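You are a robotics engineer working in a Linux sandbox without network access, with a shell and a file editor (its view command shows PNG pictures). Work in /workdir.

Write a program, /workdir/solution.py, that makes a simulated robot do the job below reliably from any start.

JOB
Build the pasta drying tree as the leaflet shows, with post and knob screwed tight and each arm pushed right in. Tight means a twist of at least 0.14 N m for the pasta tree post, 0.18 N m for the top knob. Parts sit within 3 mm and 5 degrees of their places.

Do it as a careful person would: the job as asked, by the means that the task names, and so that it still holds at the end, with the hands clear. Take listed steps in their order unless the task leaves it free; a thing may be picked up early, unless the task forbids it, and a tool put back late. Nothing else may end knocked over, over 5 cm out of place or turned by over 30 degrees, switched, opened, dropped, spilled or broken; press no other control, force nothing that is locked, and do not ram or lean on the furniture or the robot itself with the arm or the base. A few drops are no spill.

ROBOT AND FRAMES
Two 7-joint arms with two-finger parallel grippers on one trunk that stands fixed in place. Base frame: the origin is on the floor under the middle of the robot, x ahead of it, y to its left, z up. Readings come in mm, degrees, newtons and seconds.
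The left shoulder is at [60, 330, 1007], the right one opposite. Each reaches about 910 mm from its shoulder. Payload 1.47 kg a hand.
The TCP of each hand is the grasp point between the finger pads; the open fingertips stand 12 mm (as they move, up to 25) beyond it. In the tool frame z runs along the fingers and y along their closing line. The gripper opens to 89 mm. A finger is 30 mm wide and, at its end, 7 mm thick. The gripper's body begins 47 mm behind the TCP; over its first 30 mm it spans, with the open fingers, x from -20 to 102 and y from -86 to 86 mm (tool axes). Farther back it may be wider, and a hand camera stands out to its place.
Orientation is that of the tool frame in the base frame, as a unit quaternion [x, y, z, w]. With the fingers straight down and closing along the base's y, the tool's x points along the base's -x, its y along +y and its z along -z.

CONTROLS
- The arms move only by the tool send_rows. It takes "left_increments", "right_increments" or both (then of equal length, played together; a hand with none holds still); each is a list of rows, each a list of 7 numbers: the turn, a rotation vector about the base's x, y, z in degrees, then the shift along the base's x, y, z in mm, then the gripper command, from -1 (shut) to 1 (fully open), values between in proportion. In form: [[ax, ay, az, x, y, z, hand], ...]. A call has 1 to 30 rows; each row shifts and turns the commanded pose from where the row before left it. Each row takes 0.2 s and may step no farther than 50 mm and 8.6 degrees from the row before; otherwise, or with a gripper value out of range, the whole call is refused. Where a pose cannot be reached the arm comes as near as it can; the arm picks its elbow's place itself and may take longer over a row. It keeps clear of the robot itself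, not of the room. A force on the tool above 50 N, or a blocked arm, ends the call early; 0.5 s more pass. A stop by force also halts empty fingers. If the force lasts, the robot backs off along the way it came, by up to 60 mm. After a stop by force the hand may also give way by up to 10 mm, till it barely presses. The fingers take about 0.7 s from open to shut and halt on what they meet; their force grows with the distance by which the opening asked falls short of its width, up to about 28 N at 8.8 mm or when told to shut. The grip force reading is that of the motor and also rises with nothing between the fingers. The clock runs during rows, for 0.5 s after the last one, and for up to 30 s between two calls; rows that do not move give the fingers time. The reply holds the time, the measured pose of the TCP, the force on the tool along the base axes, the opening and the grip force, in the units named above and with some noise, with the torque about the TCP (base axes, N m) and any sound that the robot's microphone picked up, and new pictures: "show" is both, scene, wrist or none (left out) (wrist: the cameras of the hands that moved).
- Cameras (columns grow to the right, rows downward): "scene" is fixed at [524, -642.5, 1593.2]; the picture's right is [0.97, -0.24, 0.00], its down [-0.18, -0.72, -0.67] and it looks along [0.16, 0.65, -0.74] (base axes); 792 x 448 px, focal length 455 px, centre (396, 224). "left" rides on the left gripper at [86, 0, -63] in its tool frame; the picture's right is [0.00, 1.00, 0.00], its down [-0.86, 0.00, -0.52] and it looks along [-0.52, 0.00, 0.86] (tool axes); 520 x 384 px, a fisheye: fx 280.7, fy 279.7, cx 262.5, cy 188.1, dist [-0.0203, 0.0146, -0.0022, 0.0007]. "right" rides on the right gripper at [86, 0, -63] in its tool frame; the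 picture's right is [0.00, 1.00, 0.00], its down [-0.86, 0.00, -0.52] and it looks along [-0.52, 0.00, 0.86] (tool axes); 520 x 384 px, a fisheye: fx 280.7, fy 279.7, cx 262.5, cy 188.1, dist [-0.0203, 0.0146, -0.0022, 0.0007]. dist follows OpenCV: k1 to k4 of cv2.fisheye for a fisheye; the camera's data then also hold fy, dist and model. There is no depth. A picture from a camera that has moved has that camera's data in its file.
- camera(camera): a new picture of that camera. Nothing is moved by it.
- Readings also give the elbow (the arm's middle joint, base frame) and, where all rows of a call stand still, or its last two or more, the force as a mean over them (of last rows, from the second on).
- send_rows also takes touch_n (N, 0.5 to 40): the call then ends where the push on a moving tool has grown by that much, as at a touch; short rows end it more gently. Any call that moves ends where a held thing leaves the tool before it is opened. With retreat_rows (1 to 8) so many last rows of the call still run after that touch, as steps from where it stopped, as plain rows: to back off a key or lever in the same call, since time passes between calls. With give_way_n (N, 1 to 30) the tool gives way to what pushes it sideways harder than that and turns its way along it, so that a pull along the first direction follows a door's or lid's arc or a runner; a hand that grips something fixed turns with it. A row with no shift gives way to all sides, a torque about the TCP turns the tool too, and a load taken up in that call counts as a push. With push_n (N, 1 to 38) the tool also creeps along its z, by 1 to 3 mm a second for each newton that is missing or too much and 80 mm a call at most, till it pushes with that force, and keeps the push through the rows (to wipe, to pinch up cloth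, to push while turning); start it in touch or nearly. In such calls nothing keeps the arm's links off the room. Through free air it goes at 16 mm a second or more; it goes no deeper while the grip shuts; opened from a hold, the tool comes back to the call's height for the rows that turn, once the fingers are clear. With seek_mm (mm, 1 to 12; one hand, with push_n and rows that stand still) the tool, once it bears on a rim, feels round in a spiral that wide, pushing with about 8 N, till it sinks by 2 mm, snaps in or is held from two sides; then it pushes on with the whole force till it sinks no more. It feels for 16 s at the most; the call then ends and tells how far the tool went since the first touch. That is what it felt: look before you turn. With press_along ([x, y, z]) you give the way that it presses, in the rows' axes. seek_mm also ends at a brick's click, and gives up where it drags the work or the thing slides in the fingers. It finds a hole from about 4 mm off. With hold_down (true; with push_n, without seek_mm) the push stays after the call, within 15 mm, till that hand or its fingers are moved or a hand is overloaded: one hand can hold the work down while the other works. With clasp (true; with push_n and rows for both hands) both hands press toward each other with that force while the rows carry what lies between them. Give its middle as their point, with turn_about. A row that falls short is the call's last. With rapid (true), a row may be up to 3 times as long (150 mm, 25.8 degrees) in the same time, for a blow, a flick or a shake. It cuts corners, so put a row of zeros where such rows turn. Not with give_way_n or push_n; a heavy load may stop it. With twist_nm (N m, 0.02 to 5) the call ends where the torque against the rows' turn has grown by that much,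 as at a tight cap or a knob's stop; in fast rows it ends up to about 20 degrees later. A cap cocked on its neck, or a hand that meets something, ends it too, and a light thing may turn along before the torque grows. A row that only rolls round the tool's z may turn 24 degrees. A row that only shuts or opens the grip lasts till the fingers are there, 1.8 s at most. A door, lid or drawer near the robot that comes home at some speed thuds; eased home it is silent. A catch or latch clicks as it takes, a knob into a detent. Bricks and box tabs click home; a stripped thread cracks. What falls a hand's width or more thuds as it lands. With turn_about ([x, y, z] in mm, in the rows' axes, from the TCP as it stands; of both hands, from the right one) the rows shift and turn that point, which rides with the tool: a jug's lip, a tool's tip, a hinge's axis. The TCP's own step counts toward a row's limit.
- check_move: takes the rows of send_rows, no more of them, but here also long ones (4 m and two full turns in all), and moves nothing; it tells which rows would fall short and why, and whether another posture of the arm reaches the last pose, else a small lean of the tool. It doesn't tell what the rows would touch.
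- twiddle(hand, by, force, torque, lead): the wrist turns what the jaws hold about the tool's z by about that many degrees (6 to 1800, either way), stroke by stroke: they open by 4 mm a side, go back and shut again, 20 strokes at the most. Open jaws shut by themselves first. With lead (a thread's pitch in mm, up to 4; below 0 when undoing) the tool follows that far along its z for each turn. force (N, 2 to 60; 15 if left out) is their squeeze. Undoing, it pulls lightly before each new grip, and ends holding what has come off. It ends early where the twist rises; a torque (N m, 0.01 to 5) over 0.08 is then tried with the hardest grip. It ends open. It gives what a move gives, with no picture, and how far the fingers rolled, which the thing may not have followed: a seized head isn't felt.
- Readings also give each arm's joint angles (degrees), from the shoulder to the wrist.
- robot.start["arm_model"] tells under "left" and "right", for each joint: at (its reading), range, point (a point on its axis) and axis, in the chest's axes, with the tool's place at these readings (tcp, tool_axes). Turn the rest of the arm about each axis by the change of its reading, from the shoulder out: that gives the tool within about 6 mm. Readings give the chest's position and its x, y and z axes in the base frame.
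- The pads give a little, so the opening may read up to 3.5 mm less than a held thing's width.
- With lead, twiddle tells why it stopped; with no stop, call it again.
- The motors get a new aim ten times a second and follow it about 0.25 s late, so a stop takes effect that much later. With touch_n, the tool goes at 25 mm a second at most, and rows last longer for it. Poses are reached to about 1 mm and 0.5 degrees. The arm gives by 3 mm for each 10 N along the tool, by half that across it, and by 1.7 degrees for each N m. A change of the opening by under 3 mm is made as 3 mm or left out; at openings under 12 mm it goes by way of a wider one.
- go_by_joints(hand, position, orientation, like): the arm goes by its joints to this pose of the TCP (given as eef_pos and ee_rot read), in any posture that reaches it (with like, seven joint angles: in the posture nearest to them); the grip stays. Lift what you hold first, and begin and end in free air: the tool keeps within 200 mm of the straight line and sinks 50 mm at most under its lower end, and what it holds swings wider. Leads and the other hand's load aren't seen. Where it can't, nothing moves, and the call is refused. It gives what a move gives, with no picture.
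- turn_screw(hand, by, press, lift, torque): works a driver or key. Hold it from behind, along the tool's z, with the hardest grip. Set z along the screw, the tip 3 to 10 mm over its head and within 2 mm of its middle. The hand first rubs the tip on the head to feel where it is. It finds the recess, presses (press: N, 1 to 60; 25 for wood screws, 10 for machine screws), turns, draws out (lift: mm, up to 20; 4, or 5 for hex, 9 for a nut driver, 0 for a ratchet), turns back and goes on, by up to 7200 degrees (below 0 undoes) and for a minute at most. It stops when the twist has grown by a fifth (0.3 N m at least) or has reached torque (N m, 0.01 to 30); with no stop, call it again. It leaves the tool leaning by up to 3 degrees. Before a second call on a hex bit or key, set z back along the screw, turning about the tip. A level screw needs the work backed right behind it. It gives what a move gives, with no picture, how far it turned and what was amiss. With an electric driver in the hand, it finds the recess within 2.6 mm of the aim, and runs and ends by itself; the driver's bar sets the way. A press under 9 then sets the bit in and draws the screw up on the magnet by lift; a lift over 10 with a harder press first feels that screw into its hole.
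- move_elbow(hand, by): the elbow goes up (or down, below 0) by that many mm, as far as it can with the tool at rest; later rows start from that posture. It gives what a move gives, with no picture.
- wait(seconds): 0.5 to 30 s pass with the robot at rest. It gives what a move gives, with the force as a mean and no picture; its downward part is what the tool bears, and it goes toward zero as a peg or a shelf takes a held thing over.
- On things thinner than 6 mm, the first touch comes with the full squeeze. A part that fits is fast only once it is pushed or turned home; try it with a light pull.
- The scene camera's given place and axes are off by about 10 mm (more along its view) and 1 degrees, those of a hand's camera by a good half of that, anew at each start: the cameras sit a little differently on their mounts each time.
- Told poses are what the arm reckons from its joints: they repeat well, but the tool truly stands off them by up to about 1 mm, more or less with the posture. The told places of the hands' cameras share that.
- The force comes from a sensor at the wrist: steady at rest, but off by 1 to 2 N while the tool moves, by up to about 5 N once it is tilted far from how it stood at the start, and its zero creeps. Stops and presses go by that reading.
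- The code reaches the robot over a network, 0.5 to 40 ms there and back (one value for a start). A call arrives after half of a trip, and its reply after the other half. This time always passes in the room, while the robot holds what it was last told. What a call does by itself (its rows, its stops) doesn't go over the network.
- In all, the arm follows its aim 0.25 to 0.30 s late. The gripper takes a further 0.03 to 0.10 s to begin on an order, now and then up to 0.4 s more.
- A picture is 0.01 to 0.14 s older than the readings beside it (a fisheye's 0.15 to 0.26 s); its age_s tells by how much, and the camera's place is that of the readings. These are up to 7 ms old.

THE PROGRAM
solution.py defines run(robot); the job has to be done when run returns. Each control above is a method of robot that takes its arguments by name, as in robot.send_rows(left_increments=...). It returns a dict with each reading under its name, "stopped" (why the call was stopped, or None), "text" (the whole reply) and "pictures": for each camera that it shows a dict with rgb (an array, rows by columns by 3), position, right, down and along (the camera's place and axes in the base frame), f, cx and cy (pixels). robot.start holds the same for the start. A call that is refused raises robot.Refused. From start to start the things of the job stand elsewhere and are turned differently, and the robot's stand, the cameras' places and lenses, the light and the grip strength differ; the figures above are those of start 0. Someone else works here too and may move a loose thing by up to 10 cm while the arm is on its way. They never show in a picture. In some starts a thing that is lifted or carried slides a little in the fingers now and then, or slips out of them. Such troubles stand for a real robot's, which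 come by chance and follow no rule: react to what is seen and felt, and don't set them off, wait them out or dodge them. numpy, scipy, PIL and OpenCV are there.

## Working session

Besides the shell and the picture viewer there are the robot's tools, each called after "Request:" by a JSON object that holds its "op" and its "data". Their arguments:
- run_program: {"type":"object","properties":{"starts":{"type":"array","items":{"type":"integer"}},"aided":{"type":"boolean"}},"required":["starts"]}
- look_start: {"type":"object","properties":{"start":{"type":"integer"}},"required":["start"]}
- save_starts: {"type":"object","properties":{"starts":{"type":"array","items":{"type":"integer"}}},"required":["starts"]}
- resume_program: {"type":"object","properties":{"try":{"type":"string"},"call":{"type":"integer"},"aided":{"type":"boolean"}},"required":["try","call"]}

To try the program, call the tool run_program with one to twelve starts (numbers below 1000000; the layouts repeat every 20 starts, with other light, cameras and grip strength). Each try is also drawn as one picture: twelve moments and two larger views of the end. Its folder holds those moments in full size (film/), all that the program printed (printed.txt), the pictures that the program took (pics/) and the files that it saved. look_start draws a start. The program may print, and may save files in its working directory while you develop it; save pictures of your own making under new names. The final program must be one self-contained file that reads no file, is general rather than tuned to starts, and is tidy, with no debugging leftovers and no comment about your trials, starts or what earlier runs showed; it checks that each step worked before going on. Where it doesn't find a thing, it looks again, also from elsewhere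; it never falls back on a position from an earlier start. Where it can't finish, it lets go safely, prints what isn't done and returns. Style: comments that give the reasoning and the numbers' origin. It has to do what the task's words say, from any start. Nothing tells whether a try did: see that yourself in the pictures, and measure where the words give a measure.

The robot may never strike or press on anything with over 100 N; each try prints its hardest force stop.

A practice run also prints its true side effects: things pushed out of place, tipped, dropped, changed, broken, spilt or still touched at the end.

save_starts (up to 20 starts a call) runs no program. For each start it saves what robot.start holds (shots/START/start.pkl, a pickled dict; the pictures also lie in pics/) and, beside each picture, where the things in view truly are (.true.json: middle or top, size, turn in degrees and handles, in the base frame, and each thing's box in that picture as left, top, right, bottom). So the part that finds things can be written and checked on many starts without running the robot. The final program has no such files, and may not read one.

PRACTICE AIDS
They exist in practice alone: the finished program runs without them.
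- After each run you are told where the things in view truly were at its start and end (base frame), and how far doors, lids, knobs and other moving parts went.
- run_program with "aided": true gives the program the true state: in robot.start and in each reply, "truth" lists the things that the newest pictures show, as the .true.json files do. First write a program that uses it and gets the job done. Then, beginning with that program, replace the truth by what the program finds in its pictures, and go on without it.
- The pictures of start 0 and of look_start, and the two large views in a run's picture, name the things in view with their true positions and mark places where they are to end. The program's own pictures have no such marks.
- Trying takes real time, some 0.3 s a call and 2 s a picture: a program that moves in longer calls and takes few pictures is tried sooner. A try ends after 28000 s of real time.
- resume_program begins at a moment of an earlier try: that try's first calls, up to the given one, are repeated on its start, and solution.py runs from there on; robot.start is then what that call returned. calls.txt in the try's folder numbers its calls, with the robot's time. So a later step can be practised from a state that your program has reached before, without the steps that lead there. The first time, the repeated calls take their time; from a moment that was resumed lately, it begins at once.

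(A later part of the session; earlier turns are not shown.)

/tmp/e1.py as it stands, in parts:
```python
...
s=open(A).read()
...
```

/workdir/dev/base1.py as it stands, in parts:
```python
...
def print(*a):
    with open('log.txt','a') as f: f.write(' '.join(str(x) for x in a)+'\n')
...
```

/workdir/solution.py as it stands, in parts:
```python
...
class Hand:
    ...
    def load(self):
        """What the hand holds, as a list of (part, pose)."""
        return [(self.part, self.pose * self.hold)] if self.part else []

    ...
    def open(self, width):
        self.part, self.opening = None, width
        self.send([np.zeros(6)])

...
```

Request:
{"op": "run_program", "data": {"starts": [112,113,114,115,116,117,118,119,120,121,122,123], "aided": false}}

```text
start 112: the program ran to its end; ended at 1768 s after 1253 calls; force stops 0; side effects: none; picture: runs/048_start112/film.png
truly, at the start (base frame, mm): pasta tree foot middle [711.0, -57.0, 761.0], turned 174.0 degrees; six-sided hub middle [637.0, -271.0, 757.0], turned -89.0 degrees; long drying arm middle [734.0, 380.0, 761.0], turned 1.0 degrees; long drying arm middle [734.0, 345.0, 761.0], turned 1.0 degrees; long drying arm middle [735.0, 310.0, 761.0], turned 1.0 degrees; long drying arm middle [735.0, 275.0, 761.0], turned 1.0 degrees; long drying arm middle [735.0, 240.0, 761.0], turned 1.0 degrees; long drying arm middle [736.0, 205.0, 761.0], turned 1.0 degrees; square hub middle [737.0, -270.0, 757.0], turned -89.0 degrees; short drying arm middle [673.0, -366.0, 761.0], turned 1.0 degrees; short drying arm middle [673.0, -401.0, 761.0], turned 1.0 degrees; short drying arm middle [673.0, -436.0, 761.0], turned 1.0 degrees; short drying arm middle [674.0, -471.0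, 761.0], turned 1.0 degrees; spacer sleeve middle [832.0, -269.0, 766.0], turned -89.0 degrees; pasta tree post middle [736.0, 158.0, 766.0], turned -89.0 degrees; top knob middle [833.0, -359.0, 761.0], turned -89.0 degrees
truly, at the end (base frame, mm): pasta tree foot middle [659.0, 2.0, 761.0], turned 176.0 degrees; six-sided hub middle [658.0, 2.0, 931.0], turned -58.0 degrees; long drying arm middle [602.0, 92.0, 928.0], turned -58.0 degrees; long drying arm middle [552.0, -1.0, 928.0], turned 1.0 degrees; long drying arm middle [710.0, 95.0, 928.0], turned -120.0 degrees; long drying arm middle [609.0, -92.0, 928.0], turned 62.0 degrees; long drying arm middle [765.0, 4.0, 927.0], turned 1.0 degrees; long drying arm middle [712.0, -90.0, 927.0], turned -60.0 degrees; square hub middle [659.0, 2.0, 1002.0], turned -87.0 degrees; short drying arm middle [737.0, 6.0, 999.0], turned 3.0 degrees; short drying arm middle [655.0, 81.0, 999.0], turned 93.0 degrees; short drying arm middle [663.0, -76.0, 999.0], turned 93.0 degrees; short drying arm middle [580.0, 0.0, 1000.0], turned 1.0 degrees; spacer sleeve middle [659.0, 2.0, 967.0], turned -63.0 degrees; pasta tree post middle [659.0, 2.0, 898.0], turned -116.0 degrees; top knob middle [659.0, 2.0, 1032.0], turned -64.0 degrees

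start 113: the program ran to its end; ended at 1771 s after 1265 calls; force stops 0; side effects: none; picture: runs/048_start113/film.png
truly, at the start (base frame, mm): pasta tree foot middle [719.0, 98.0, 761.0], turned -170.0 degrees; six-sided hub middle [647.0, -102.0, 757.0], turned -95.0 degrees; long drying arm middle [731.0, 532.0, 761.0], turned -2.0 degrees; long drying arm middle [730.0, 497.0, 761.0], turned -2.0 degrees; long drying arm middle [729.0, 462.0, 761.0], turned -2.0 degrees; long drying arm middle [728.0, 427.0, 761.0], turned -2.0 degrees; long drying arm middle [727.0, 392.0, 761.0], turned -2.0 degrees; long drying arm middle [726.0, 357.0, 761.0], turned -2.0 degrees; square hub middle [746.0, -110.0, 757.0], turned -95.0 degrees; short drying arm middle [674.0, -200.0, 761.0], turned -5.0 degrees; short drying arm middle [671.0, -235.0, 761.0], turned -5.0 degrees; short drying arm middle [668.0, -270.0, 761.0], turned -5.0 degrees; short drying arm middle [665.0, -305.0, 761.0], turned -5.0 degrees; spacer sleeve middle [841.0, -118.0, 766.0], turned -95.0 degrees; pasta tree post middle [724.0, 311.0, 766.0], turned -92.0 degrees; top knob middle [834.0, -207.0, 761.0], turned -95.0 degrees
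truly, at the end (base frame, mm): pasta tree foot middle [650.0, 70.0, 761.0], turned -168.0 degrees; six-sided hub middle [650.0, 70.0, 931.0], turned -61.0 degrees; long drying arm middle [544.0, 73.0, 928.0], turned -1.0 degrees; long drying arm middle [599.0, -23.0, 928.0], turned 61.0 degrees; long drying arm middle [597.0, 162.0, 928.0], turned -60.0 degrees; long drying arm middle [706.0, 160.0, 928.0], turned -122.0 degrees; long drying arm middle [699.0, -24.0, 927.0], turned -63.0 degrees; long drying arm middle [756.0, 67.0, 927.0], turned -2.0 degrees; square hub middle [650.0, 70.0, 1002.0], turned -91.0 degrees; short drying arm middle [729.0, 70.0, 999.0], turned 0.0 degrees; short drying arm middle [654.0, 148.0, 999.0], turned 86.0 degrees; short drying arm middle [649.0, -9.0, 1000.0], turned 89.0 degrees; short drying arm middle [572.0, 72.0, 999.0], turned -1.0 degrees; spacer sleeve middle [650.0, 70.0, 967.0], turned -76.0 degrees; pasta tree post middle [650.0, 70.0, 898.0], turned -101.0 degrees; top knob middle [650.0, 70.0, 1032.0], turned -85.0 degrees

start 114: the program ran to its end; ended at 1654 s after 1201 calls; force stops 0; side effects: none; picture: runs/048_start114/film.png
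truly, at the start (base frame, mm): pasta tree foot middle [679.0, 59.0, 761.0], turned 102.0 degrees; six-sided hub middle [595.0, -165.0, 757.0], turned -90.0 degrees; long drying arm middle [687.0, 488.0, 761.0], turned 1.0 degrees; long drying arm middle [688.0, 453.0, 761.0], turned 1.0 degrees; long drying arm middle [689.0, 418.0, 761.0], turned 1.0 degrees; long drying arm middle [689.0, 383.0, 761.0], turned 1.0 degrees; long drying arm middle [690.0, 348.0, 761.0], turned 1.0 degrees; long drying arm middle [691.0, 313.0, 761.0], turned 1.0 degrees; square hub middle [695.0, -165.0, 757.0], turned -90.0 degrees; short drying arm middle [630.0, -261.0, 761.0], turned 0.0 degrees; short drying arm middle [630.0, -296.0, 761.0], turned 0.0 degrees; short drying arm middle [630.0, -331.0, 761.0], turned 0.0 degrees; short drying arm middle [630.0, -366.0, 761.0], turned 0.0 degrees; spacer sleeve middle [790.0, -165.0, 766.0], turned -90.0 degrees; pasta tree post middle [692.0, 267.0, 766.0], turned -89.0 degrees; top knob middle [790.0, -255.0, 761.0], turned -90.0 degrees
truly, at the end (base frame, mm): pasta tree foot middle [642.0, 40.0, 761.0], turned 110.0 degrees; six-sided hub middle [641.0, 40.0, 931.0], turned -60.0 degrees; long drying arm middle [535.0, 42.0, 928.0], turned -1.0 degrees; long drying arm middle [591.0, 133.0, 928.0], turned -62.0 degrees; long drying arm middle [588.0, -52.0, 928.0], turned 60.0 degrees; long drying arm middle [693.0, 133.0, 928.0], turned -118.0 degrees; long drying arm middle [692.0, -54.0, 927.0], turned -62.0 degrees; long drying arm middle [748.0, 37.0, 927.0], turned -2.0 degrees; square hub middle [641.0, 40.0, 1002.0], turned -90.0 degrees; short drying arm middle [720.0, 39.0, 999.0], turned -1.0 degrees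; short drying arm middle [644.0, 119.0, 999.0], turned 88.0 degrees; short drying arm middle [641.0, -38.0, 999.0], turned 90.0 degrees; short drying arm middle [563.0, 41.0, 1000.0], turned -1.0 degrees; spacer sleeve middle [642.0, 40.0, 967.0], turned -71.0 degrees; pasta tree post middle [642.0, 40.0, 898.0], turned -101.0 degrees; top knob middle [642.0, 40.0, 1032.0], turned -72.0 degrees

start 115: the program ran to its end; ended at 1857 s after 1313 calls; force stops 0; side effects: none; picture: runs/048_start115/film.png
truly, at the start (base frame, mm): pasta tree foot middle [723.0, 46.0, 761.0], turned -76.0 degrees; six-sided hub middle [583.0, -182.0, 757.0], turned -88.0 degrees; long drying arm middle [679.0, 468.0, 761.0], turned -2.0 degrees; long drying arm middle [678.0, 433.0, 761.0], turned -2.0 degrees; long drying arm middle [677.0, 398.0, 761.0], turned -2.0 degrees; long drying arm middle [675.0, 363.0, 761.0], turned -2.0 degrees; long drying arm middle [674.0, 328.0, 761.0], turned -2.0 degrees; long drying arm middle [673.0, 293.0, 761.0], turned -2.0 degrees; square hub middle [683.0, -178.0, 757.0], turned -88.0 degrees; short drying arm middle [621.0, -276.0, 761.0], turned 2.0 degrees; short drying arm middle [622.0, -311.0, 761.0], turned 2.0 degrees; short drying arm middle [623.0, -346.0, 761.0], turned 2.0 degrees; short drying arm middle [625.0, -381.0, 761.0], turned 2.0 degrees; spacer sleeve middle [778.0, -175.0, 766.0], turned -88.0 degrees; pasta tree post middle [672.0, 247.0, 766.0], turned -92.0 degrees; top knob middle [781.0, -265.0, 761.0], turned -88.0 degrees
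truly, at the end (base frame, mm): pasta tree foot middle [640.0, 41.0, 761.0], turned -67.0 degrees; six-sided hub middle [640.0, 41.0, 931.0], turned -60.0 degrees; long drying arm middle [534.0, 40.0, 928.0], turned 0.0 degrees; long drying arm middle [586.0, 132.0, 928.0], turned -59.0 degrees; long drying arm middle [589.0, -53.0, 927.0], turned 61.0 degrees; long drying arm middle [693.0, 133.0, 928.0], turned -120.0 degrees; long drying arm middle [693.0, -52.0, 927.0], turned -60.0 degrees; long drying arm middle [747.0, 40.0, 927.0], turned 0.0 degrees; square hub middle [640.0, 40.0, 1002.0], turned -90.0 degrees; short drying arm middle [718.0, 40.0, 999.0], turned -1.0 degrees; short drying arm middle [640.0, 119.0, 999.0], turned 89.0 degrees; short drying arm middle [640.0, -38.0, 999.0], turned 90.0 degrees; short drying arm middle [561.0, 40.0, 999.0], turned 0.0 degrees; spacer sleeve middle [640.0, 40.0, 967.0], turned -74.0 degrees; pasta tree post middle [640.0, 41.0, 898.0], turned -101.0 degrees; top knob middle [640.0, 41.0, 1032.0], turned -70.0 degrees

start 116: the program ran to its end; ended at 1727 s after 1261 calls; force stops 0; side effects: none; picture: runs/048_start116/film.png
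truly, at the start (base frame, mm): pasta tree foot middle [720.0, 64.0, 761.0], turned -101.0 degrees; six-sided hub middle [595.0, -165.0, 757.0], turned -90.0 degrees; long drying arm middle [693.0, 474.0, 761.0], turned -2.0 degrees; long drying arm middle [692.0, 439.0, 761.0], turned -2.0 degrees; long drying arm middle [691.0, 404.0, 761.0], turned -2.0 degrees; long drying arm middle [690.0, 369.0, 761.0], turned -2.0 degrees; long drying arm middle [689.0, 334.0, 761.0], turned -2.0 degrees; long drying arm middle [688.0, 299.0, 761.0], turned -2.0 degrees; square hub middle [695.0, -165.0, 757.0], turned -90.0 degrees; short drying arm middle [630.0, -261.0, 761.0], turned 0.0 degrees; short drying arm middle [630.0, -296.0, 761.0], turned 0.0 degrees; short drying arm middle [630.0, -331.0, 761.0], turned 0.0 degrees; short drying arm middle [630.0, -366.0, 761.0], turned 0.0 degrees; spacer sleeve middle [790.0, -165.0, 766.0], turned -90.0 degrees; pasta tree post middle [687.0, 253.0, 766.0], turned -92.0 degrees; top knob middle [790.0, -255.0, 761.0], turned -90.0 degrees
truly, at the end (base frame, mm): pasta tree foot middle [642.0, 40.0, 761.0], turned -91.0 degrees; six-sided hub middle [642.0, 40.0, 931.0], turned -61.0 degrees; long drying arm middle [536.0, 40.0, 928.0], turned 0.0 degrees; long drying arm middle [591.0, 133.0, 928.0], turned -62.0 degrees; long drying arm middle [588.0, -51.0, 928.0], turned 60.0 degrees; long drying arm middle [696.0, 132.0, 928.0], turned -120.0 degrees; long drying arm middle [694.0, -52.0, 928.0], turned -61.0 degrees; long drying arm middle [748.0, 35.0, 928.0], turned -3.0 degrees; square hub middle [642.0, 40.0, 1002.0], turned -90.0 degrees; short drying arm middle [721.0, 40.0, 1000.0], turned 0.0 degrees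; short drying arm middle [642.0, 118.0, 999.0], turned 90.0 degrees; short drying arm middle [643.0, -39.0, 1000.0], turned 91.0 degrees; short drying arm middle [563.0, 40.0, 1000.0], turned 0.0 degrees; spacer sleeve middle [642.0, 40.0, 967.0], turned -72.0 degrees; pasta tree post middle [642.0, 40.0, 898.0], turned -98.0 degrees; top knob middle [642.0, 40.0, 1032.0], turned -73.0 degrees

start 117: the program ran to its end; ended at 1718 s after 1221 calls; force stops 0; side effects: none; picture: runs/048_start117/film.png
truly, at the start (base frame, mm): pasta tree foot middle [725.0, 115.0, 761.0], turned 79.0 degrees; six-sided hub middle [593.0, -129.0, 757.0], turned -88.0 degrees; long drying arm middle [668.0, 514.0, 761.0], turned 0.0 degrees; long drying arm middle [668.0, 479.0, 761.0], turned 0.0 degrees; long drying arm middle [668.0, 444.0, 761.0], turned 0.0 degrees; long drying arm middle [669.0, 409.0, 761.0], turned 0.0 degrees; long drying arm middle [669.0, 374.0, 761.0], turned 0.0 degrees; long drying arm middle [669.0, 339.0, 761.0], turned 0.0 degrees; square hub middle [693.0, -125.0, 757.0], turned -88.0 degrees; short drying arm middle [632.0, -223.0, 761.0], turned 2.0 degrees; short drying arm middle [633.0, -258.0, 761.0], turned 2.0 degrees; short drying arm middle [634.0, -293.0, 761.0], turned 2.0 degrees; short drying arm middle [635.0, -328.0, 761.0], turned 2.0 degrees; spacer sleeve middle [788.0, -121.0, 766.0], turned -88.0 degrees; pasta tree post middle [669.0, 293.0, 766.0], turned -89.0 degrees; top knob middle [791.0, -211.0, 761.0], turned -88.0 degrees
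truly, at the end (base frame, mm): pasta tree foot middle [639.0, 42.0, 761.0], turned 87.0 degrees; six-sided hub middle [640.0, 42.0, 931.0], turned -60.0 degrees; long drying arm middle [533.0, 42.0, 928.0], turned 0.0 degrees; long drying arm middle [587.0, 134.0, 928.0], turned -60.0 degrees; long drying arm middle [587.0, -50.0, 928.0], turned 60.0 degrees; long drying arm middle [693.0, 134.0, 928.0], turned -120.0 degrees; long drying arm middle [692.0, -50.0, 927.0], turned -60.0 degrees; long drying arm middle [746.0, 44.0, 928.0], turned 1.0 degrees; square hub middle [640.0, 42.0, 1002.0], turned -90.0 degrees; short drying arm middle [718.0, 42.0, 999.0], turned 0.0 degrees; short drying arm middle [640.0, 120.0, 999.0], turned 90.0 degrees; short drying arm middle [639.0, -37.0, 999.0], turned 89.0 degrees; short drying arm middle [561.0, 42.0, 999.0], turned -1.0 degrees; spacer sleeve middle [639.0, 42.0, 967.0], turned -71.0 degrees; pasta tree post middle [639.0, 42.0, 898.0], turned -96.0 degrees; top knob middle [639.0, 42.0, 1032.0], turned -80.0 degrees

start 118: the program ran to its end; ended at 1688 s after 1210 calls; force stops 0; side effects: none; picture: runs/048_start118/film.png
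truly, at the start (base frame, mm): pasta tree foot middle [702.0, 62.0, 761.0], turned 17.0 degrees; six-sided hub middle [645.0, -165.0, 757.0], turned -90.0 degrees; long drying arm middle [722.0, 487.0, 761.0], turned 5.0 degrees; long drying arm middle [725.0, 452.0, 761.0], turned 5.0 degrees; long drying arm middle [728.0, 418.0, 761.0], turned 5.0 degrees; long drying arm middle [731.0, 383.0, 761.0], turned 5.0 degrees; long drying arm middle [734.0, 348.0, 761.0], turned 5.0 degrees; long drying arm middle [737.0, 313.0, 761.0], turned 5.0 degrees; square hub middle [745.0, -165.0, 757.0], turned -90.0 degrees; short drying arm middle [680.0, -261.0, 761.0], turned 0.0 degrees; short drying arm middle [680.0, -296.0, 761.0], turned 0.0 degrees; short drying arm middle [680.0, -331.0, 761.0], turned 0.0 degrees; short drying arm middle [680.0, -366.0, 761.0], turned 0.0 degrees; spacer sleeve middle [840.0, -165.0, 766.0], turned -90.0 degrees; pasta tree post middle [741.0, 267.0, 766.0], turned -85.0 degrees; top knob middle [840.0, -255.0, 761.0], turned -90.0 degrees
truly, at the end (base frame, mm): pasta tree foot middle [667.0, 42.0, 761.0], turned 24.0 degrees; six-sided hub middle [668.0, 43.0, 931.0], turned -62.0 degrees; long drying arm middle [562.0, 45.0, 928.0], turned -1.0 degrees; long drying arm middle [614.0, 134.0, 928.0], turned -59.0 degrees; long drying arm middle [613.0, -49.0, 928.0], turned 59.0 degrees; long drying arm middle [723.0, 133.0, 928.0], turned -121.0 degrees; long drying arm middle [718.0, -51.0, 928.0], turned -62.0 degrees; long drying arm middle [774.0, 38.0, 928.0], turned -3.0 degrees; square hub middle [668.0, 42.0, 1002.0], turned -92.0 degrees; short drying arm middle [746.0, 40.0, 999.0], turned -1.0 degrees; short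 drying arm middle [672.0, 121.0, 999.0], turned 87.0 degrees; short drying arm middle [664.0, -36.0, 999.0], turned 87.0 degrees; short drying arm middle [589.0, 45.0, 1000.0], turned -2.0 degrees; spacer sleeve middle [667.0, 42.0, 967.0], turned -73.0 degrees; pasta tree post middle [667.0, 42.0, 898.0], turned -101.0 degrees; top knob middle [667.0, 42.0, 1032.0], turned -88.0 degrees

start 119: the program ran to its end; ended at 1730 s after 1236 calls; force stops 0; side effects: none; picture: runs/048_start119/film.png
truly, at the start (base frame, mm): pasta tree foot middle [724.0, 106.0, 761.0], turned -101.0 degrees; six-sided hub middle [650.0, -128.0, 757.0], turned -92.0 degrees; long drying arm middle [729.0, 528.0, 761.0], turned 0.0 degrees; long drying arm middle [729.0, 493.0, 761.0], turned 0.0 degrees; long drying arm middle [729.0, 458.0, 761.0], turned 0.0 degrees; long drying arm middle [730.0, 423.0, 761.0], turned 0.0 degrees; long drying arm middle [730.0, 388.0, 761.0], turned 0.0 degrees; long drying arm middle [730.0, 353.0, 761.0], turned 0.0 degrees; square hub middle [750.0, -132.0, 757.0], turned -92.0 degrees; short drying arm middle [682.0, -225.0, 761.0], turned -2.0 degrees; short drying arm middle [680.0, -260.0, 761.0], turned -2.0 degrees; short drying arm middle [679.0, -295.0, 761.0], turned -2.0 degrees; short drying arm middle [678.0, -330.0, 761.0], turned -2.0 degrees; spacer sleeve middle [845.0, -135.0, 766.0], turned -92.0 degrees; pasta tree post middle [730.0, 307.0, 766.0], turned -90.0 degrees; top knob middle [842.0, -225.0, 761.0], turned -92.0 degrees
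truly, at the end (base frame, mm): pasta tree foot middle [671.0, 44.0, 761.0], turned -96.0 degrees; six-sided hub middle [671.0, 45.0, 931.0], turned -64.0 degrees; long drying arm middle [566.0, 54.0, 928.0], turned -6.0 degrees; long drying arm middle [626.0, 140.0, 928.0], turned -64.0 degrees; long drying arm middle [612.0, -43.0, 928.0], turned 56.0 degrees; long drying arm middle [733.0, 131.0, 927.0], turned -126.0 degrees; long drying arm middle [715.0, -52.0, 928.0], turned -66.0 degrees; long drying arm middle [777.0, 35.0, 927.0], turned -5.0 degrees; square hub middle [672.0, 45.0, 1002.0], turned -94.0 degrees; short drying arm middle [750.0, 39.0, 999.0], turned -5.0 degrees; short drying arm middle [679.0, 123.0, 999.0], turned 84.0 degrees; short drying arm middle [666.0, -34.0, 999.0], turned 86.0 degrees; short drying arm middle [591.0, 51.0, 1000.0], turned -5.0 degrees; spacer sleeve middle [671.0, 45.0, 967.0], turned -80.0 degrees; pasta tree post middle [671.0, 44.0, 898.0], turned -99.0 degrees; top knob middle [671.0, 44.0, 1032.0], turned -81.0 degrees

start 120: the program ran to its end; ended at 1717 s after 1249 calls; force stops 0; side effects: none; picture: runs/048_start120/film.png
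truly, at the start (base frame, mm): pasta tree foot middle [699.0, 87.0, 761.0], turned -164.0 degrees; six-sided hub middle [596.0, -115.0, 757.0], turned -89.0 degrees; long drying arm middle [678.0, 526.0, 761.0], turned -1.0 degrees; long drying arm middle [677.0, 491.0, 761.0], turned -1.0 degrees; long drying arm middle [676.0, 456.0, 761.0], turned -1.0 degrees; long drying arm middle [676.0, 421.0, 761.0], turned -1.0 degrees; long drying arm middle [675.0, 386.0, 761.0], turned -1.0 degrees; long drying arm middle [674.0, 351.0, 761.0], turned -1.0 degrees; square hub middle [696.0, -113.0, 757.0], turned -89.0 degrees; short drying arm middle [632.0, -210.0, 761.0], turned 1.0 degrees; short drying arm middle [633.0, -245.0, 761.0], turned 1.0 degrees; short drying arm middle [634.0, -280.0, 761.0], turned 1.0 degrees; short drying arm middle [634.0, -315.0, 761.0], turned 1.0 degrees; spacer sleeve middle [791.0, -112.0, 766.0], turned -89.0 degrees; pasta tree post middle [673.0, 304.0, 766.0], turned -91.0 degrees; top knob middle [792.0, -202.0, 761.0], turned -89.0 degrees
truly, at the end (base frame, mm): pasta tree foot middle [630.0, 54.0, 761.0], turned -157.0 degrees; six-sided hub middle [630.0, 54.0, 931.0], turned -60.0 degrees; long drying arm middle [524.0, 54.0, 927.0], turned 0.0 degrees; long drying arm middle [578.0, 147.0, 928.0], turned -61.0 degrees; long drying arm middle [579.0, -39.0, 928.0], turned 62.0 degrees; long drying arm middle [682.0, 146.0, 928.0], turned -120.0 degrees; long drying arm middle [685.0, -37.0, 927.0], turned -59.0 degrees; long drying arm middle [736.0, 53.0, 927.0], turned -1.0 degrees; square hub middle [630.0, 54.0, 1002.0], turned -91.0 degrees; short drying arm middle [709.0, 54.0, 999.0], turned 0.0 degrees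; short drying arm middle [633.0, 133.0, 999.0], turned 88.0 degrees; short drying arm middle [630.0, -24.0, 999.0], turned 89.0 degrees; short drying arm middle [552.0, 56.0, 1000.0], turned -1.0 degrees; spacer sleeve middle [630.0, 54.0, 967.0], turned -71.0 degrees; pasta tree post middle [630.0, 54.0, 898.0], turned -100.0 degrees; top knob middle [630.0, 54.0, 1032.0], turned -76.0 degrees

start 121: the program ran to its end; ended at 1720 s after 1249 calls; force stops 0; side effects: none; picture: runs/048_start121/film.png
truly, at the start (base frame, mm): pasta tree foot middle [724.0, 62.0, 761.0], turned -99.0 degrees; six-sided hub middle [646.0, -181.0, 757.0], turned -90.0 degrees; long drying arm middle [744.0, 474.0, 761.0], turned -2.0 degrees; long drying arm middle [743.0, 439.0, 761.0], turned -2.0 degrees; long drying arm middle [741.0, 404.0, 761.0], turned -2.0 degrees; long drying arm middle [740.0, 369.0, 761.0], turned -2.0 degrees; long drying arm middle [739.0, 334.0, 761.0], turned -2.0 degrees; long drying arm middle [738.0, 299.0, 761.0], turned -2.0 degrees; square hub middle [746.0, -180.0, 757.0], turned -90.0 degrees; short drying arm middle [682.0, -276.0, 761.0], turned 0.0 degrees; short drying arm middle [682.0, -311.0, 761.0], turned 0.0 degrees; short drying arm middle [683.0, -346.0, 761.0], turned 0.0 degrees; short drying arm middle [683.0, -381.0, 761.0], turned 0.0 degrees; spacer sleeve middle [841.0, -179.0, 766.0], turned -90.0 degrees; pasta tree post middle [736.0, 253.0, 766.0], turned -92.0 degrees; top knob middle [842.0, -269.0, 761.0], turned -90.0 degrees
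truly, at the end (base frame, mm): pasta tree foot middle [663.0, 39.0, 761.0], turned -93.0 degrees; six-sided hub middle [663.0, 40.0, 931.0], turned -60.0 degrees; long drying arm middle [557.0, 39.0, 928.0], turned 0.0 degrees; long drying arm middle [608.0, 130.0, 928.0], turned -58.0 degrees; long drying arm middle [612.0, -53.0, 928.0], turned 61.0 degrees; long drying arm middle [717.0, 131.0, 928.0], turned -121.0 degrees; long drying arm middle [714.0, -55.0, 926.0], turned -62.0 degrees; long drying arm middle [769.0, 42.0, 928.0], turned 2.0 degrees; square hub middle [663.0, 40.0, 1002.0], turned -91.0 degrees; short drying arm middle [741.0, 41.0, 999.0], turned 1.0 degrees; short drying arm middle [665.0, 118.0, 999.0], turned 88.0 degrees; short drying arm middle [661.0, -39.0, 999.0], turned 88.0 degrees; short drying arm middle [584.0, 42.0, 1000.0], turned -2.0 degrees; spacer sleeve middle [663.0, 40.0, 967.0], turned -70.0 degrees; pasta tree post middle [663.0, 39.0, 898.0], turned -102.0 degrees; top knob middle [663.0, 39.0, 1032.0], turned -72.0 degrees

start 122: the program ran to its end; ended at 2032 s after 1444 calls; force stops 0; side effects: none; picture: runs/048_start122/film.png
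truly, at the start (base frame, mm): pasta tree foot middle [689.0, 38.0, 761.0], turned -92.0 degrees; six-sided hub middle [595.0, -165.0, 757.0], turned -90.0 degrees; long drying arm middle [679.0, 480.0, 761.0], turned 4.0 degrees; long drying arm middle [682.0, 445.0, 761.0], turned 4.0 degrees; long drying arm middle [685.0, 410.0, 761.0], turned 4.0 degrees; long drying arm middle [687.0, 375.0, 761.0], turned 4.0 degrees; long drying arm middle [690.0, 341.0, 761.0], turned 4.0 degrees; long drying arm middle [692.0, 306.0, 761.0], turned 4.0 degrees; square hub middle [695.0, -165.0, 757.0], turned -90.0 degrees; short drying arm middle [630.0, -261.0, 761.0], turned 0.0 degrees; short drying arm middle [630.0, -296.0, 761.0], turned 0.0 degrees; short drying arm middle [630.0, -331.0, 761.0], turned 0.0 degrees; short drying arm middle [630.0, -366.0, 761.0], turned 0.0 degrees; spacer sleeve middle [790.0, -165.0, 766.0], turned -90.0 degrees; pasta tree post middle [696.0, 260.0, 766.0], turned -86.0 degrees; top knob middle [790.0, -255.0, 761.0], turned -90.0 degrees
truly, at the end (base frame, mm): pasta tree foot middle [641.0, 41.0, 761.0], turned -86.0 degrees; six-sided hub middle [641.0, 41.0, 931.0], turned -60.0 degrees; long drying arm middle [535.0, 41.0, 928.0], turned 0.0 degrees; long drying arm middle [588.0, 133.0, 928.0], turned -60.0 degrees; long drying arm middle [590.0, -52.0, 928.0], turned 62.0 degrees; long drying arm middle [694.0, -51.0, 928.0], turned -60.0 degrees; long drying arm middle [747.0, 40.0, 928.0], turned -1.0 degrees; long drying arm middle [693.0, 134.0, 928.0], turned -119.0 degrees; square hub middle [641.0, 41.0, 1002.0], turned -91.0 degrees; short drying arm middle [720.0, 40.0, 999.0], turned -1.0 degrees;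 short drying arm middle [642.0, 120.0, 1000.0], turned 89.0 degrees; short drying arm middle [640.0, -38.0, 1000.0], turned 89.0 degrees; short drying arm middle [562.0, 42.0, 1000.0], turned -1.0 degrees; spacer sleeve middle [641.0, 41.0, 967.0], turned -72.0 degrees; pasta tree post middle [641.0, 41.0, 898.0], turned -101.0 degrees; top knob middle [641.0, 41.0, 1032.0], turned -74.0 degrees

start 123: the program ran to its end; ended at 1719 s after 1255 calls; force stops 0; side effects: none; picture: runs/048_start123/film.png
truly, at the start (base frame, mm): pasta tree foot middle [691.0, 39.0, 761.0], turned 16.0 degrees; six-sided hub middle [589.0, -173.0, 757.0], turned -87.0 degrees; long drying arm middle [687.0, 485.0, 761.0], turned -1.0 degrees; long drying arm middle [686.0, 450.0, 761.0], turned -1.0 degrees; long drying arm middle [686.0, 415.0, 761.0], turned -1.0 degrees; long drying arm middle [685.0, 380.0, 761.0], turned -1.0 degrees; long drying arm middle [685.0, 345.0, 761.0], turned -1.0 degrees; long drying arm middle [684.0, 310.0, 761.0], turned -1.0 degrees; square hub middle [689.0, -167.0, 757.0], turned -87.0 degrees; short drying arm middle [630.0, -266.0, 761.0], turned 3.0 degrees; short drying arm middle [632.0, -301.0, 761.0], turned 3.0 degrees; short drying arm middle [634.0, -336.0, 761.0], turned 3.0 degrees; short drying arm middle [636.0, -371.0, 761.0], turned 3.0 degrees; spacer sleeve middle [784.0, -161.0, 766.0], turned -87.0 degrees; pasta tree post middle [683.0, 264.0, 766.0], turned -91.0 degrees; top knob middle [789.0, -251.0, 761.0], turned -87.0 degrees
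truly, at the end (base frame, mm): pasta tree foot middle [640.0, 40.0, 761.0], turned 18.0 degrees; six-sided hub middle [640.0, 40.0, 931.0], turned -60.0 degrees; long drying arm middle [534.0, 37.0, 928.0], turned 2.0 degrees; long drying arm middle [587.0, 132.0, 928.0], turned -60.0 degrees; long drying arm middle [590.0, -53.0, 928.0], turned 62.0 degrees; long drying arm middle [694.0, 132.0, 928.0], turned -121.0 degrees; long drying arm middle [695.0, -51.0, 928.0], turned -59.0 degrees; long drying arm middle [747.0, 39.0, 928.0], turned -1.0 degrees; square hub middle [640.0, 40.0, 1002.0], turned -90.0 degrees; short drying arm middle [719.0, 40.0, 999.0], turned 0.0 degrees; short drying arm middle [642.0, 119.0, 999.0], turned 88.0 degrees; short drying arm middle [641.0, -38.0, 1000.0], turned 90.0 degrees; short drying arm middle [562.0, 41.0, 999.0], turned -1.0 degrees; spacer sleeve middle [640.0, 40.0, 967.0], turned -77.0 degrees; pasta tree post middle [640.0, 40.0, 898.0], turned -110.0 degrees; top knob middle [640.0, 40.0, 1032.0], turned -73.0 degrees
```

```bash
cd /workdir && cmp solution.py runs/048_start122/solution.py && echo "same file as tried"; cat runs/048_*/printed.txt | wc -c; cut -d' ' -f4- runs/048_*/calls.txt | sort | uniq -c; python - <<'EOF'
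import json,glob,numpy as np
def seq(n):
    run=f'runs/048_start{n}'
    cams=[(int(l.split()[0]),float(l.split()[1])) for l in open(run+'/calls.txt') if 'camera' in l]
    files=sorted([f for f in glob.glob(run+'/pics/*.json') if not f.split('/')[-1].startswith('000_')],key=lambda f:int(f.split('/')[-1].split('_')[0]))
    out=[]
    for (c,t),f in zip(cams,files):
        d=json.load(open(f)); a=np.array(d['along']); dn=np.array(d['down']); z=0.8552*a-0.5183*dn; x=-0.5183*a-0.8552*dn
        out.append((c,t,f.split('/')[-1][:-5],np.array(d['position'])-86*x+63*z))
    return out
for n in range(112,124):
    S=seq(n); low=[s for s in S if s[3][2]<800]
    print(n,'pictures',len(S),'grasp looks',len(low))
    if len(low)!=15 or n in(115,122): print('    ',' '.join('%s@%d(%d,%d,%d)'%(s[2],s[1],*s[3]) for s in low))
EOF
```

```text
same file as tried
0
   1511 camera
    137 go_by_joints
     49 move_elbow
  13460 send_rows
112 pictures 122 grasp looks 15
113 pictures 128 grasp looks 16
     070_left@74(693,312,774) 364_right@426(645,-101,773) 398_right@471(840,-117,778) 432_right@514(745,-111,773) 470_right@561(833,-208,776) 779_left@960(726,358,774) 844_left@1049(726,392,774) 893_left@1127(727,428,774) 939_left@1196(729,463,774) 997_left@1293(729,498,774) 1046_left@1364(729,462,774) 1092_left@1427(731,532,774) 1151_right@1504(674,-201,775) 1208_right@1582(670,-236,775) 1253_right@1652(667,-271,775) 1300_right@1719(664,-306,775)
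114 pictures 123 grasp looks 15
115 pictures 131 grasp looks 17
     073_left@76(642,247,773) 354_right@420(584,-181,773) 392_right@468(778,-175,779) 433_right@521(683,-178,773) 468_right@564(782,-265,777) 809_left@1021(675,292,773) 860_left@1095(676,327,774) 909_left@1173(676,363,774) 961_left@1250(678,397,774) 1014_left@1328(679,433,774) 1064_left@1396(680,467,774) 1116_right@1471(621,-276,774) 1167_right@1548(623,-311,774) 1218_right@1619(624,-346,774) 1253_right@1669(625,-381,774) 1290_right@1719(624,-346,775) 1342_right@1793(626,-380,774)
116 pictures 123 grasp looks 15
117 pictures 123 grasp looks 15
118 pictures 123 grasp looks 15
119 pictures 121 grasp looks 15
120 pictures 126 grasp looks 15
121 pictures 123 grasp looks 15
122 pictures 147 grasp looks 18
     070_left@75(664,258,774) 403_right@480(593,-165,773) 443_right@534(788,-165,778) 482_right@582(693,-165,773) 513_right@622(789,-255,776) 837_left@1056(691,306,774) 874_left@1110(688,340,774) 924_left@1186(690,304,775) 944_left@1210(687,375,774) 992_left@1284(690,305,775) 1043_left@1358(683,410,774) 1090_left@1429(681,445,774) 1132_left@1493(678,480,774) 1244_left@1641(686,305,775) 1298_right@1718(629,-261,774) 1352_right@1794(629,-295,774) 1433_right@1913(629,-330,774) 1481_right@1980(629,-365,773)
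123 pictures 121 grasp looks 15
```

View /workdir/runs/048_start122/film.png

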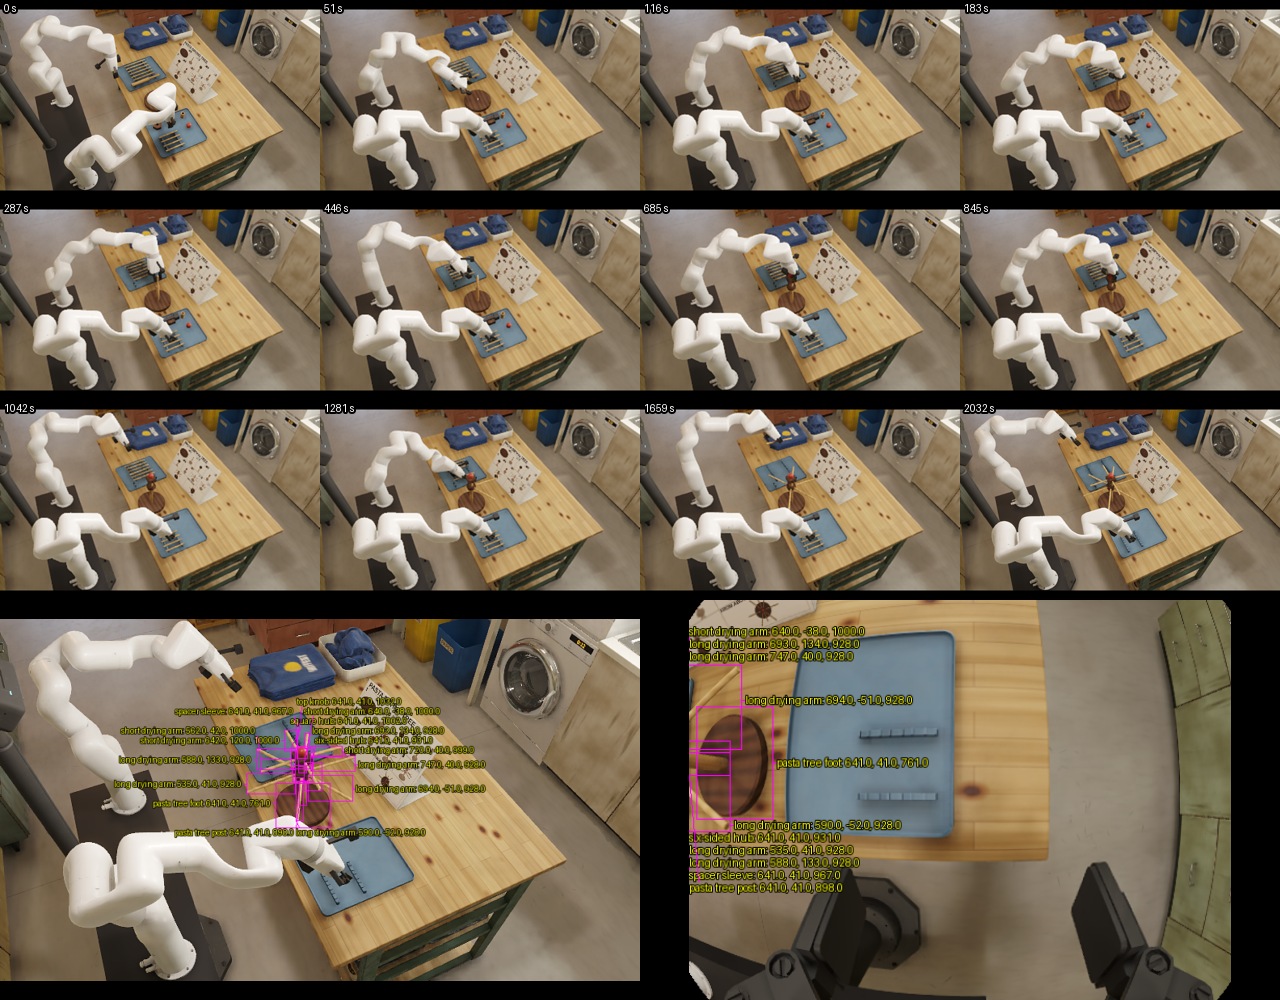

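```bash
cd /workdir && python - <<'EOF'
import json,glob,numpy as np
def seq(n):
    run=f'runs/048_start{n}'
    cams=[(int(l.split()[0]),float(l.split()[1])) for l in open(run+'/calls.txt') if 'camera' in l]
    files=sorted([f for f in glob.glob(run+'/pics/*.json') if not f.split('/')[-1].startswith('000_')],key=lambda f:int(f.split('/')[-1].split('_')[0]))
    out=[]
    for (c,t),f in zip(cams,files):
        d=json.load(open(f)); a=np.array(d['along']); dn=np.array(d['down']); z=0.8552*a-0.5183*dn; x=-0.5183*a-0.8552*dn
        out.append((c,t,f.split('/')[-1][:-5],np.array(d['position'])-86*x+63*z))
    return out
for n,a,b in((113,1185,1370),(115,1610,1800),(122,1050,1360),(122,1490,1645),(122,1790,1915)):
    print(n,' '.join('%s@%d(%d,%d,%d)'%(s[2].replace('_left','L').replace('_right','R'),s[1],*s[3]) for s in seq(n) if a<s[1]<b)); print()
EOF
```

```text
113 931L@1186(623,407,1069) 934L@1191(728,463,829) 939L@1196(729,463,774) 949R@1211(640,119,1180) 953L@1219(536,-18,1064) 979L@1273(530,42,1093) 985L@1277(617,-7,1093) 988L@1283(623,407,1069) 991L@1287(729,497,829) 997L@1293(729,498,774) 1006R@1306(639,120,1179) 1010L@1314(536,-18,1063) 1029L@1344(530,43,1093) 1034L@1351(623,407,1069) 1037L@1354(729,463,829) 1046L@1364(729,462,774)

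115 1213R@1613(625,-346,829) 1218R@1619(624,-346,774) 1227L@1633(642,-120,1179) 1239R@1654(626,-264,1069) 1243R@1658(627,-380,830) 1253R@1669(625,-381,774) 1263L@1683(642,-119,1179) 1276R@1704(627,-264,1070) 1279R@1708(624,-346,830) 1290R@1719(624,-346,775) 1299L@1733(642,-119,1179) 1303R@1741(594,-67,1137) 1323R@1771(555,-60,1092) 1327R@1776(626,-264,1071) 1331R@1781(627,-381,829) 1342R@1793(626,-380,774)

122 837L@1056(691,306,774) 846R@1070(639,119,1180) 859L@1095(683,109,1092) 863L@1097(592,348,1070) 866L@1101(689,340,829) 874L@1110(688,340,774) 883R@1124(639,120,1180) 887L@1132(615,177,975) 908L@1165(683,108,1093) 913L@1173(592,348,1071) 917L@1178(690,305,829) 924L@1186(690,304,775) 935L@1199(592,347,1070) 938L@1203(686,375,829) 944L@1210(687,375,774) 954R@1224(640,118,1180) 958L@1232(509,-6,975) 975L@1262(600,-35,1093) 980L@1271(592,348,1069) 983L@1275(690,305,829) 992L@1284(690,305,775) 1001R@1298(640,120,1180) 1005L@1306(657,186,1062) 1027L@1342(600,153,1092) 1031L@1346(593,348,1069) 1036L@1350(684,410,829) 1043L@1358(683,410,774)

122 1132L@1493(678,480,774) 1142L@1505(592,349,1071) 1146L@1509(593,439,829) 1155L@1523(592,348,1070) 1159L@1527(594,440,830) 1170L@1542(592,348,1070) 1174L@1546(594,440,829) 1183L@1558(593,348,1070) 1186L@1563(592,440,825) 1196L@1575(592,348,1070) 1199L@1579(613,440,825) 1207L@1591(593,347,1069) 1211L@1596(572,440,825) 1234L@1630(592,347,1070) 1238L@1635(687,306,829) 1244L@1641(686,305,775)

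122 1352R@1794(629,-295,774) 1361L@1807(639,-119,1180) 1366R@1816(533,16,1098) 1421R@1898(554,98,1092) 1425R@1904(592,-271,1070) 1428R@1908(628,-330,830) 1433R@1913(629,-330,774)
```

```bash
cd /workdir && python - <<'EOF'
import cv2,numpy as np
L=[(122,'846_right'),(122,'913_left'),(122,'1132_left'),(122,'1142_left'),(122,'1211_left'),(122,'1234_left'),(115,'1227_left'),(115,'1263_left'),(115,'1299_left'),(113,'1006_right'),(113,'1029_left'),(113,'1034_left')]
ims=[]
for n,f in L:
    im=cv2.imread(f'runs/048_start{n}/pics/{f}.png'); cv2.putText(im,f'{n} {f}',(6,22),0,0.7,(0,255,255),2); ims.append(im)
cv2.imwrite('v/events048.png',np.vstack([np.hstack(ims[i:i+3]) for i in range(0,12,3)]))
EOF
```

```text
(no output)
```

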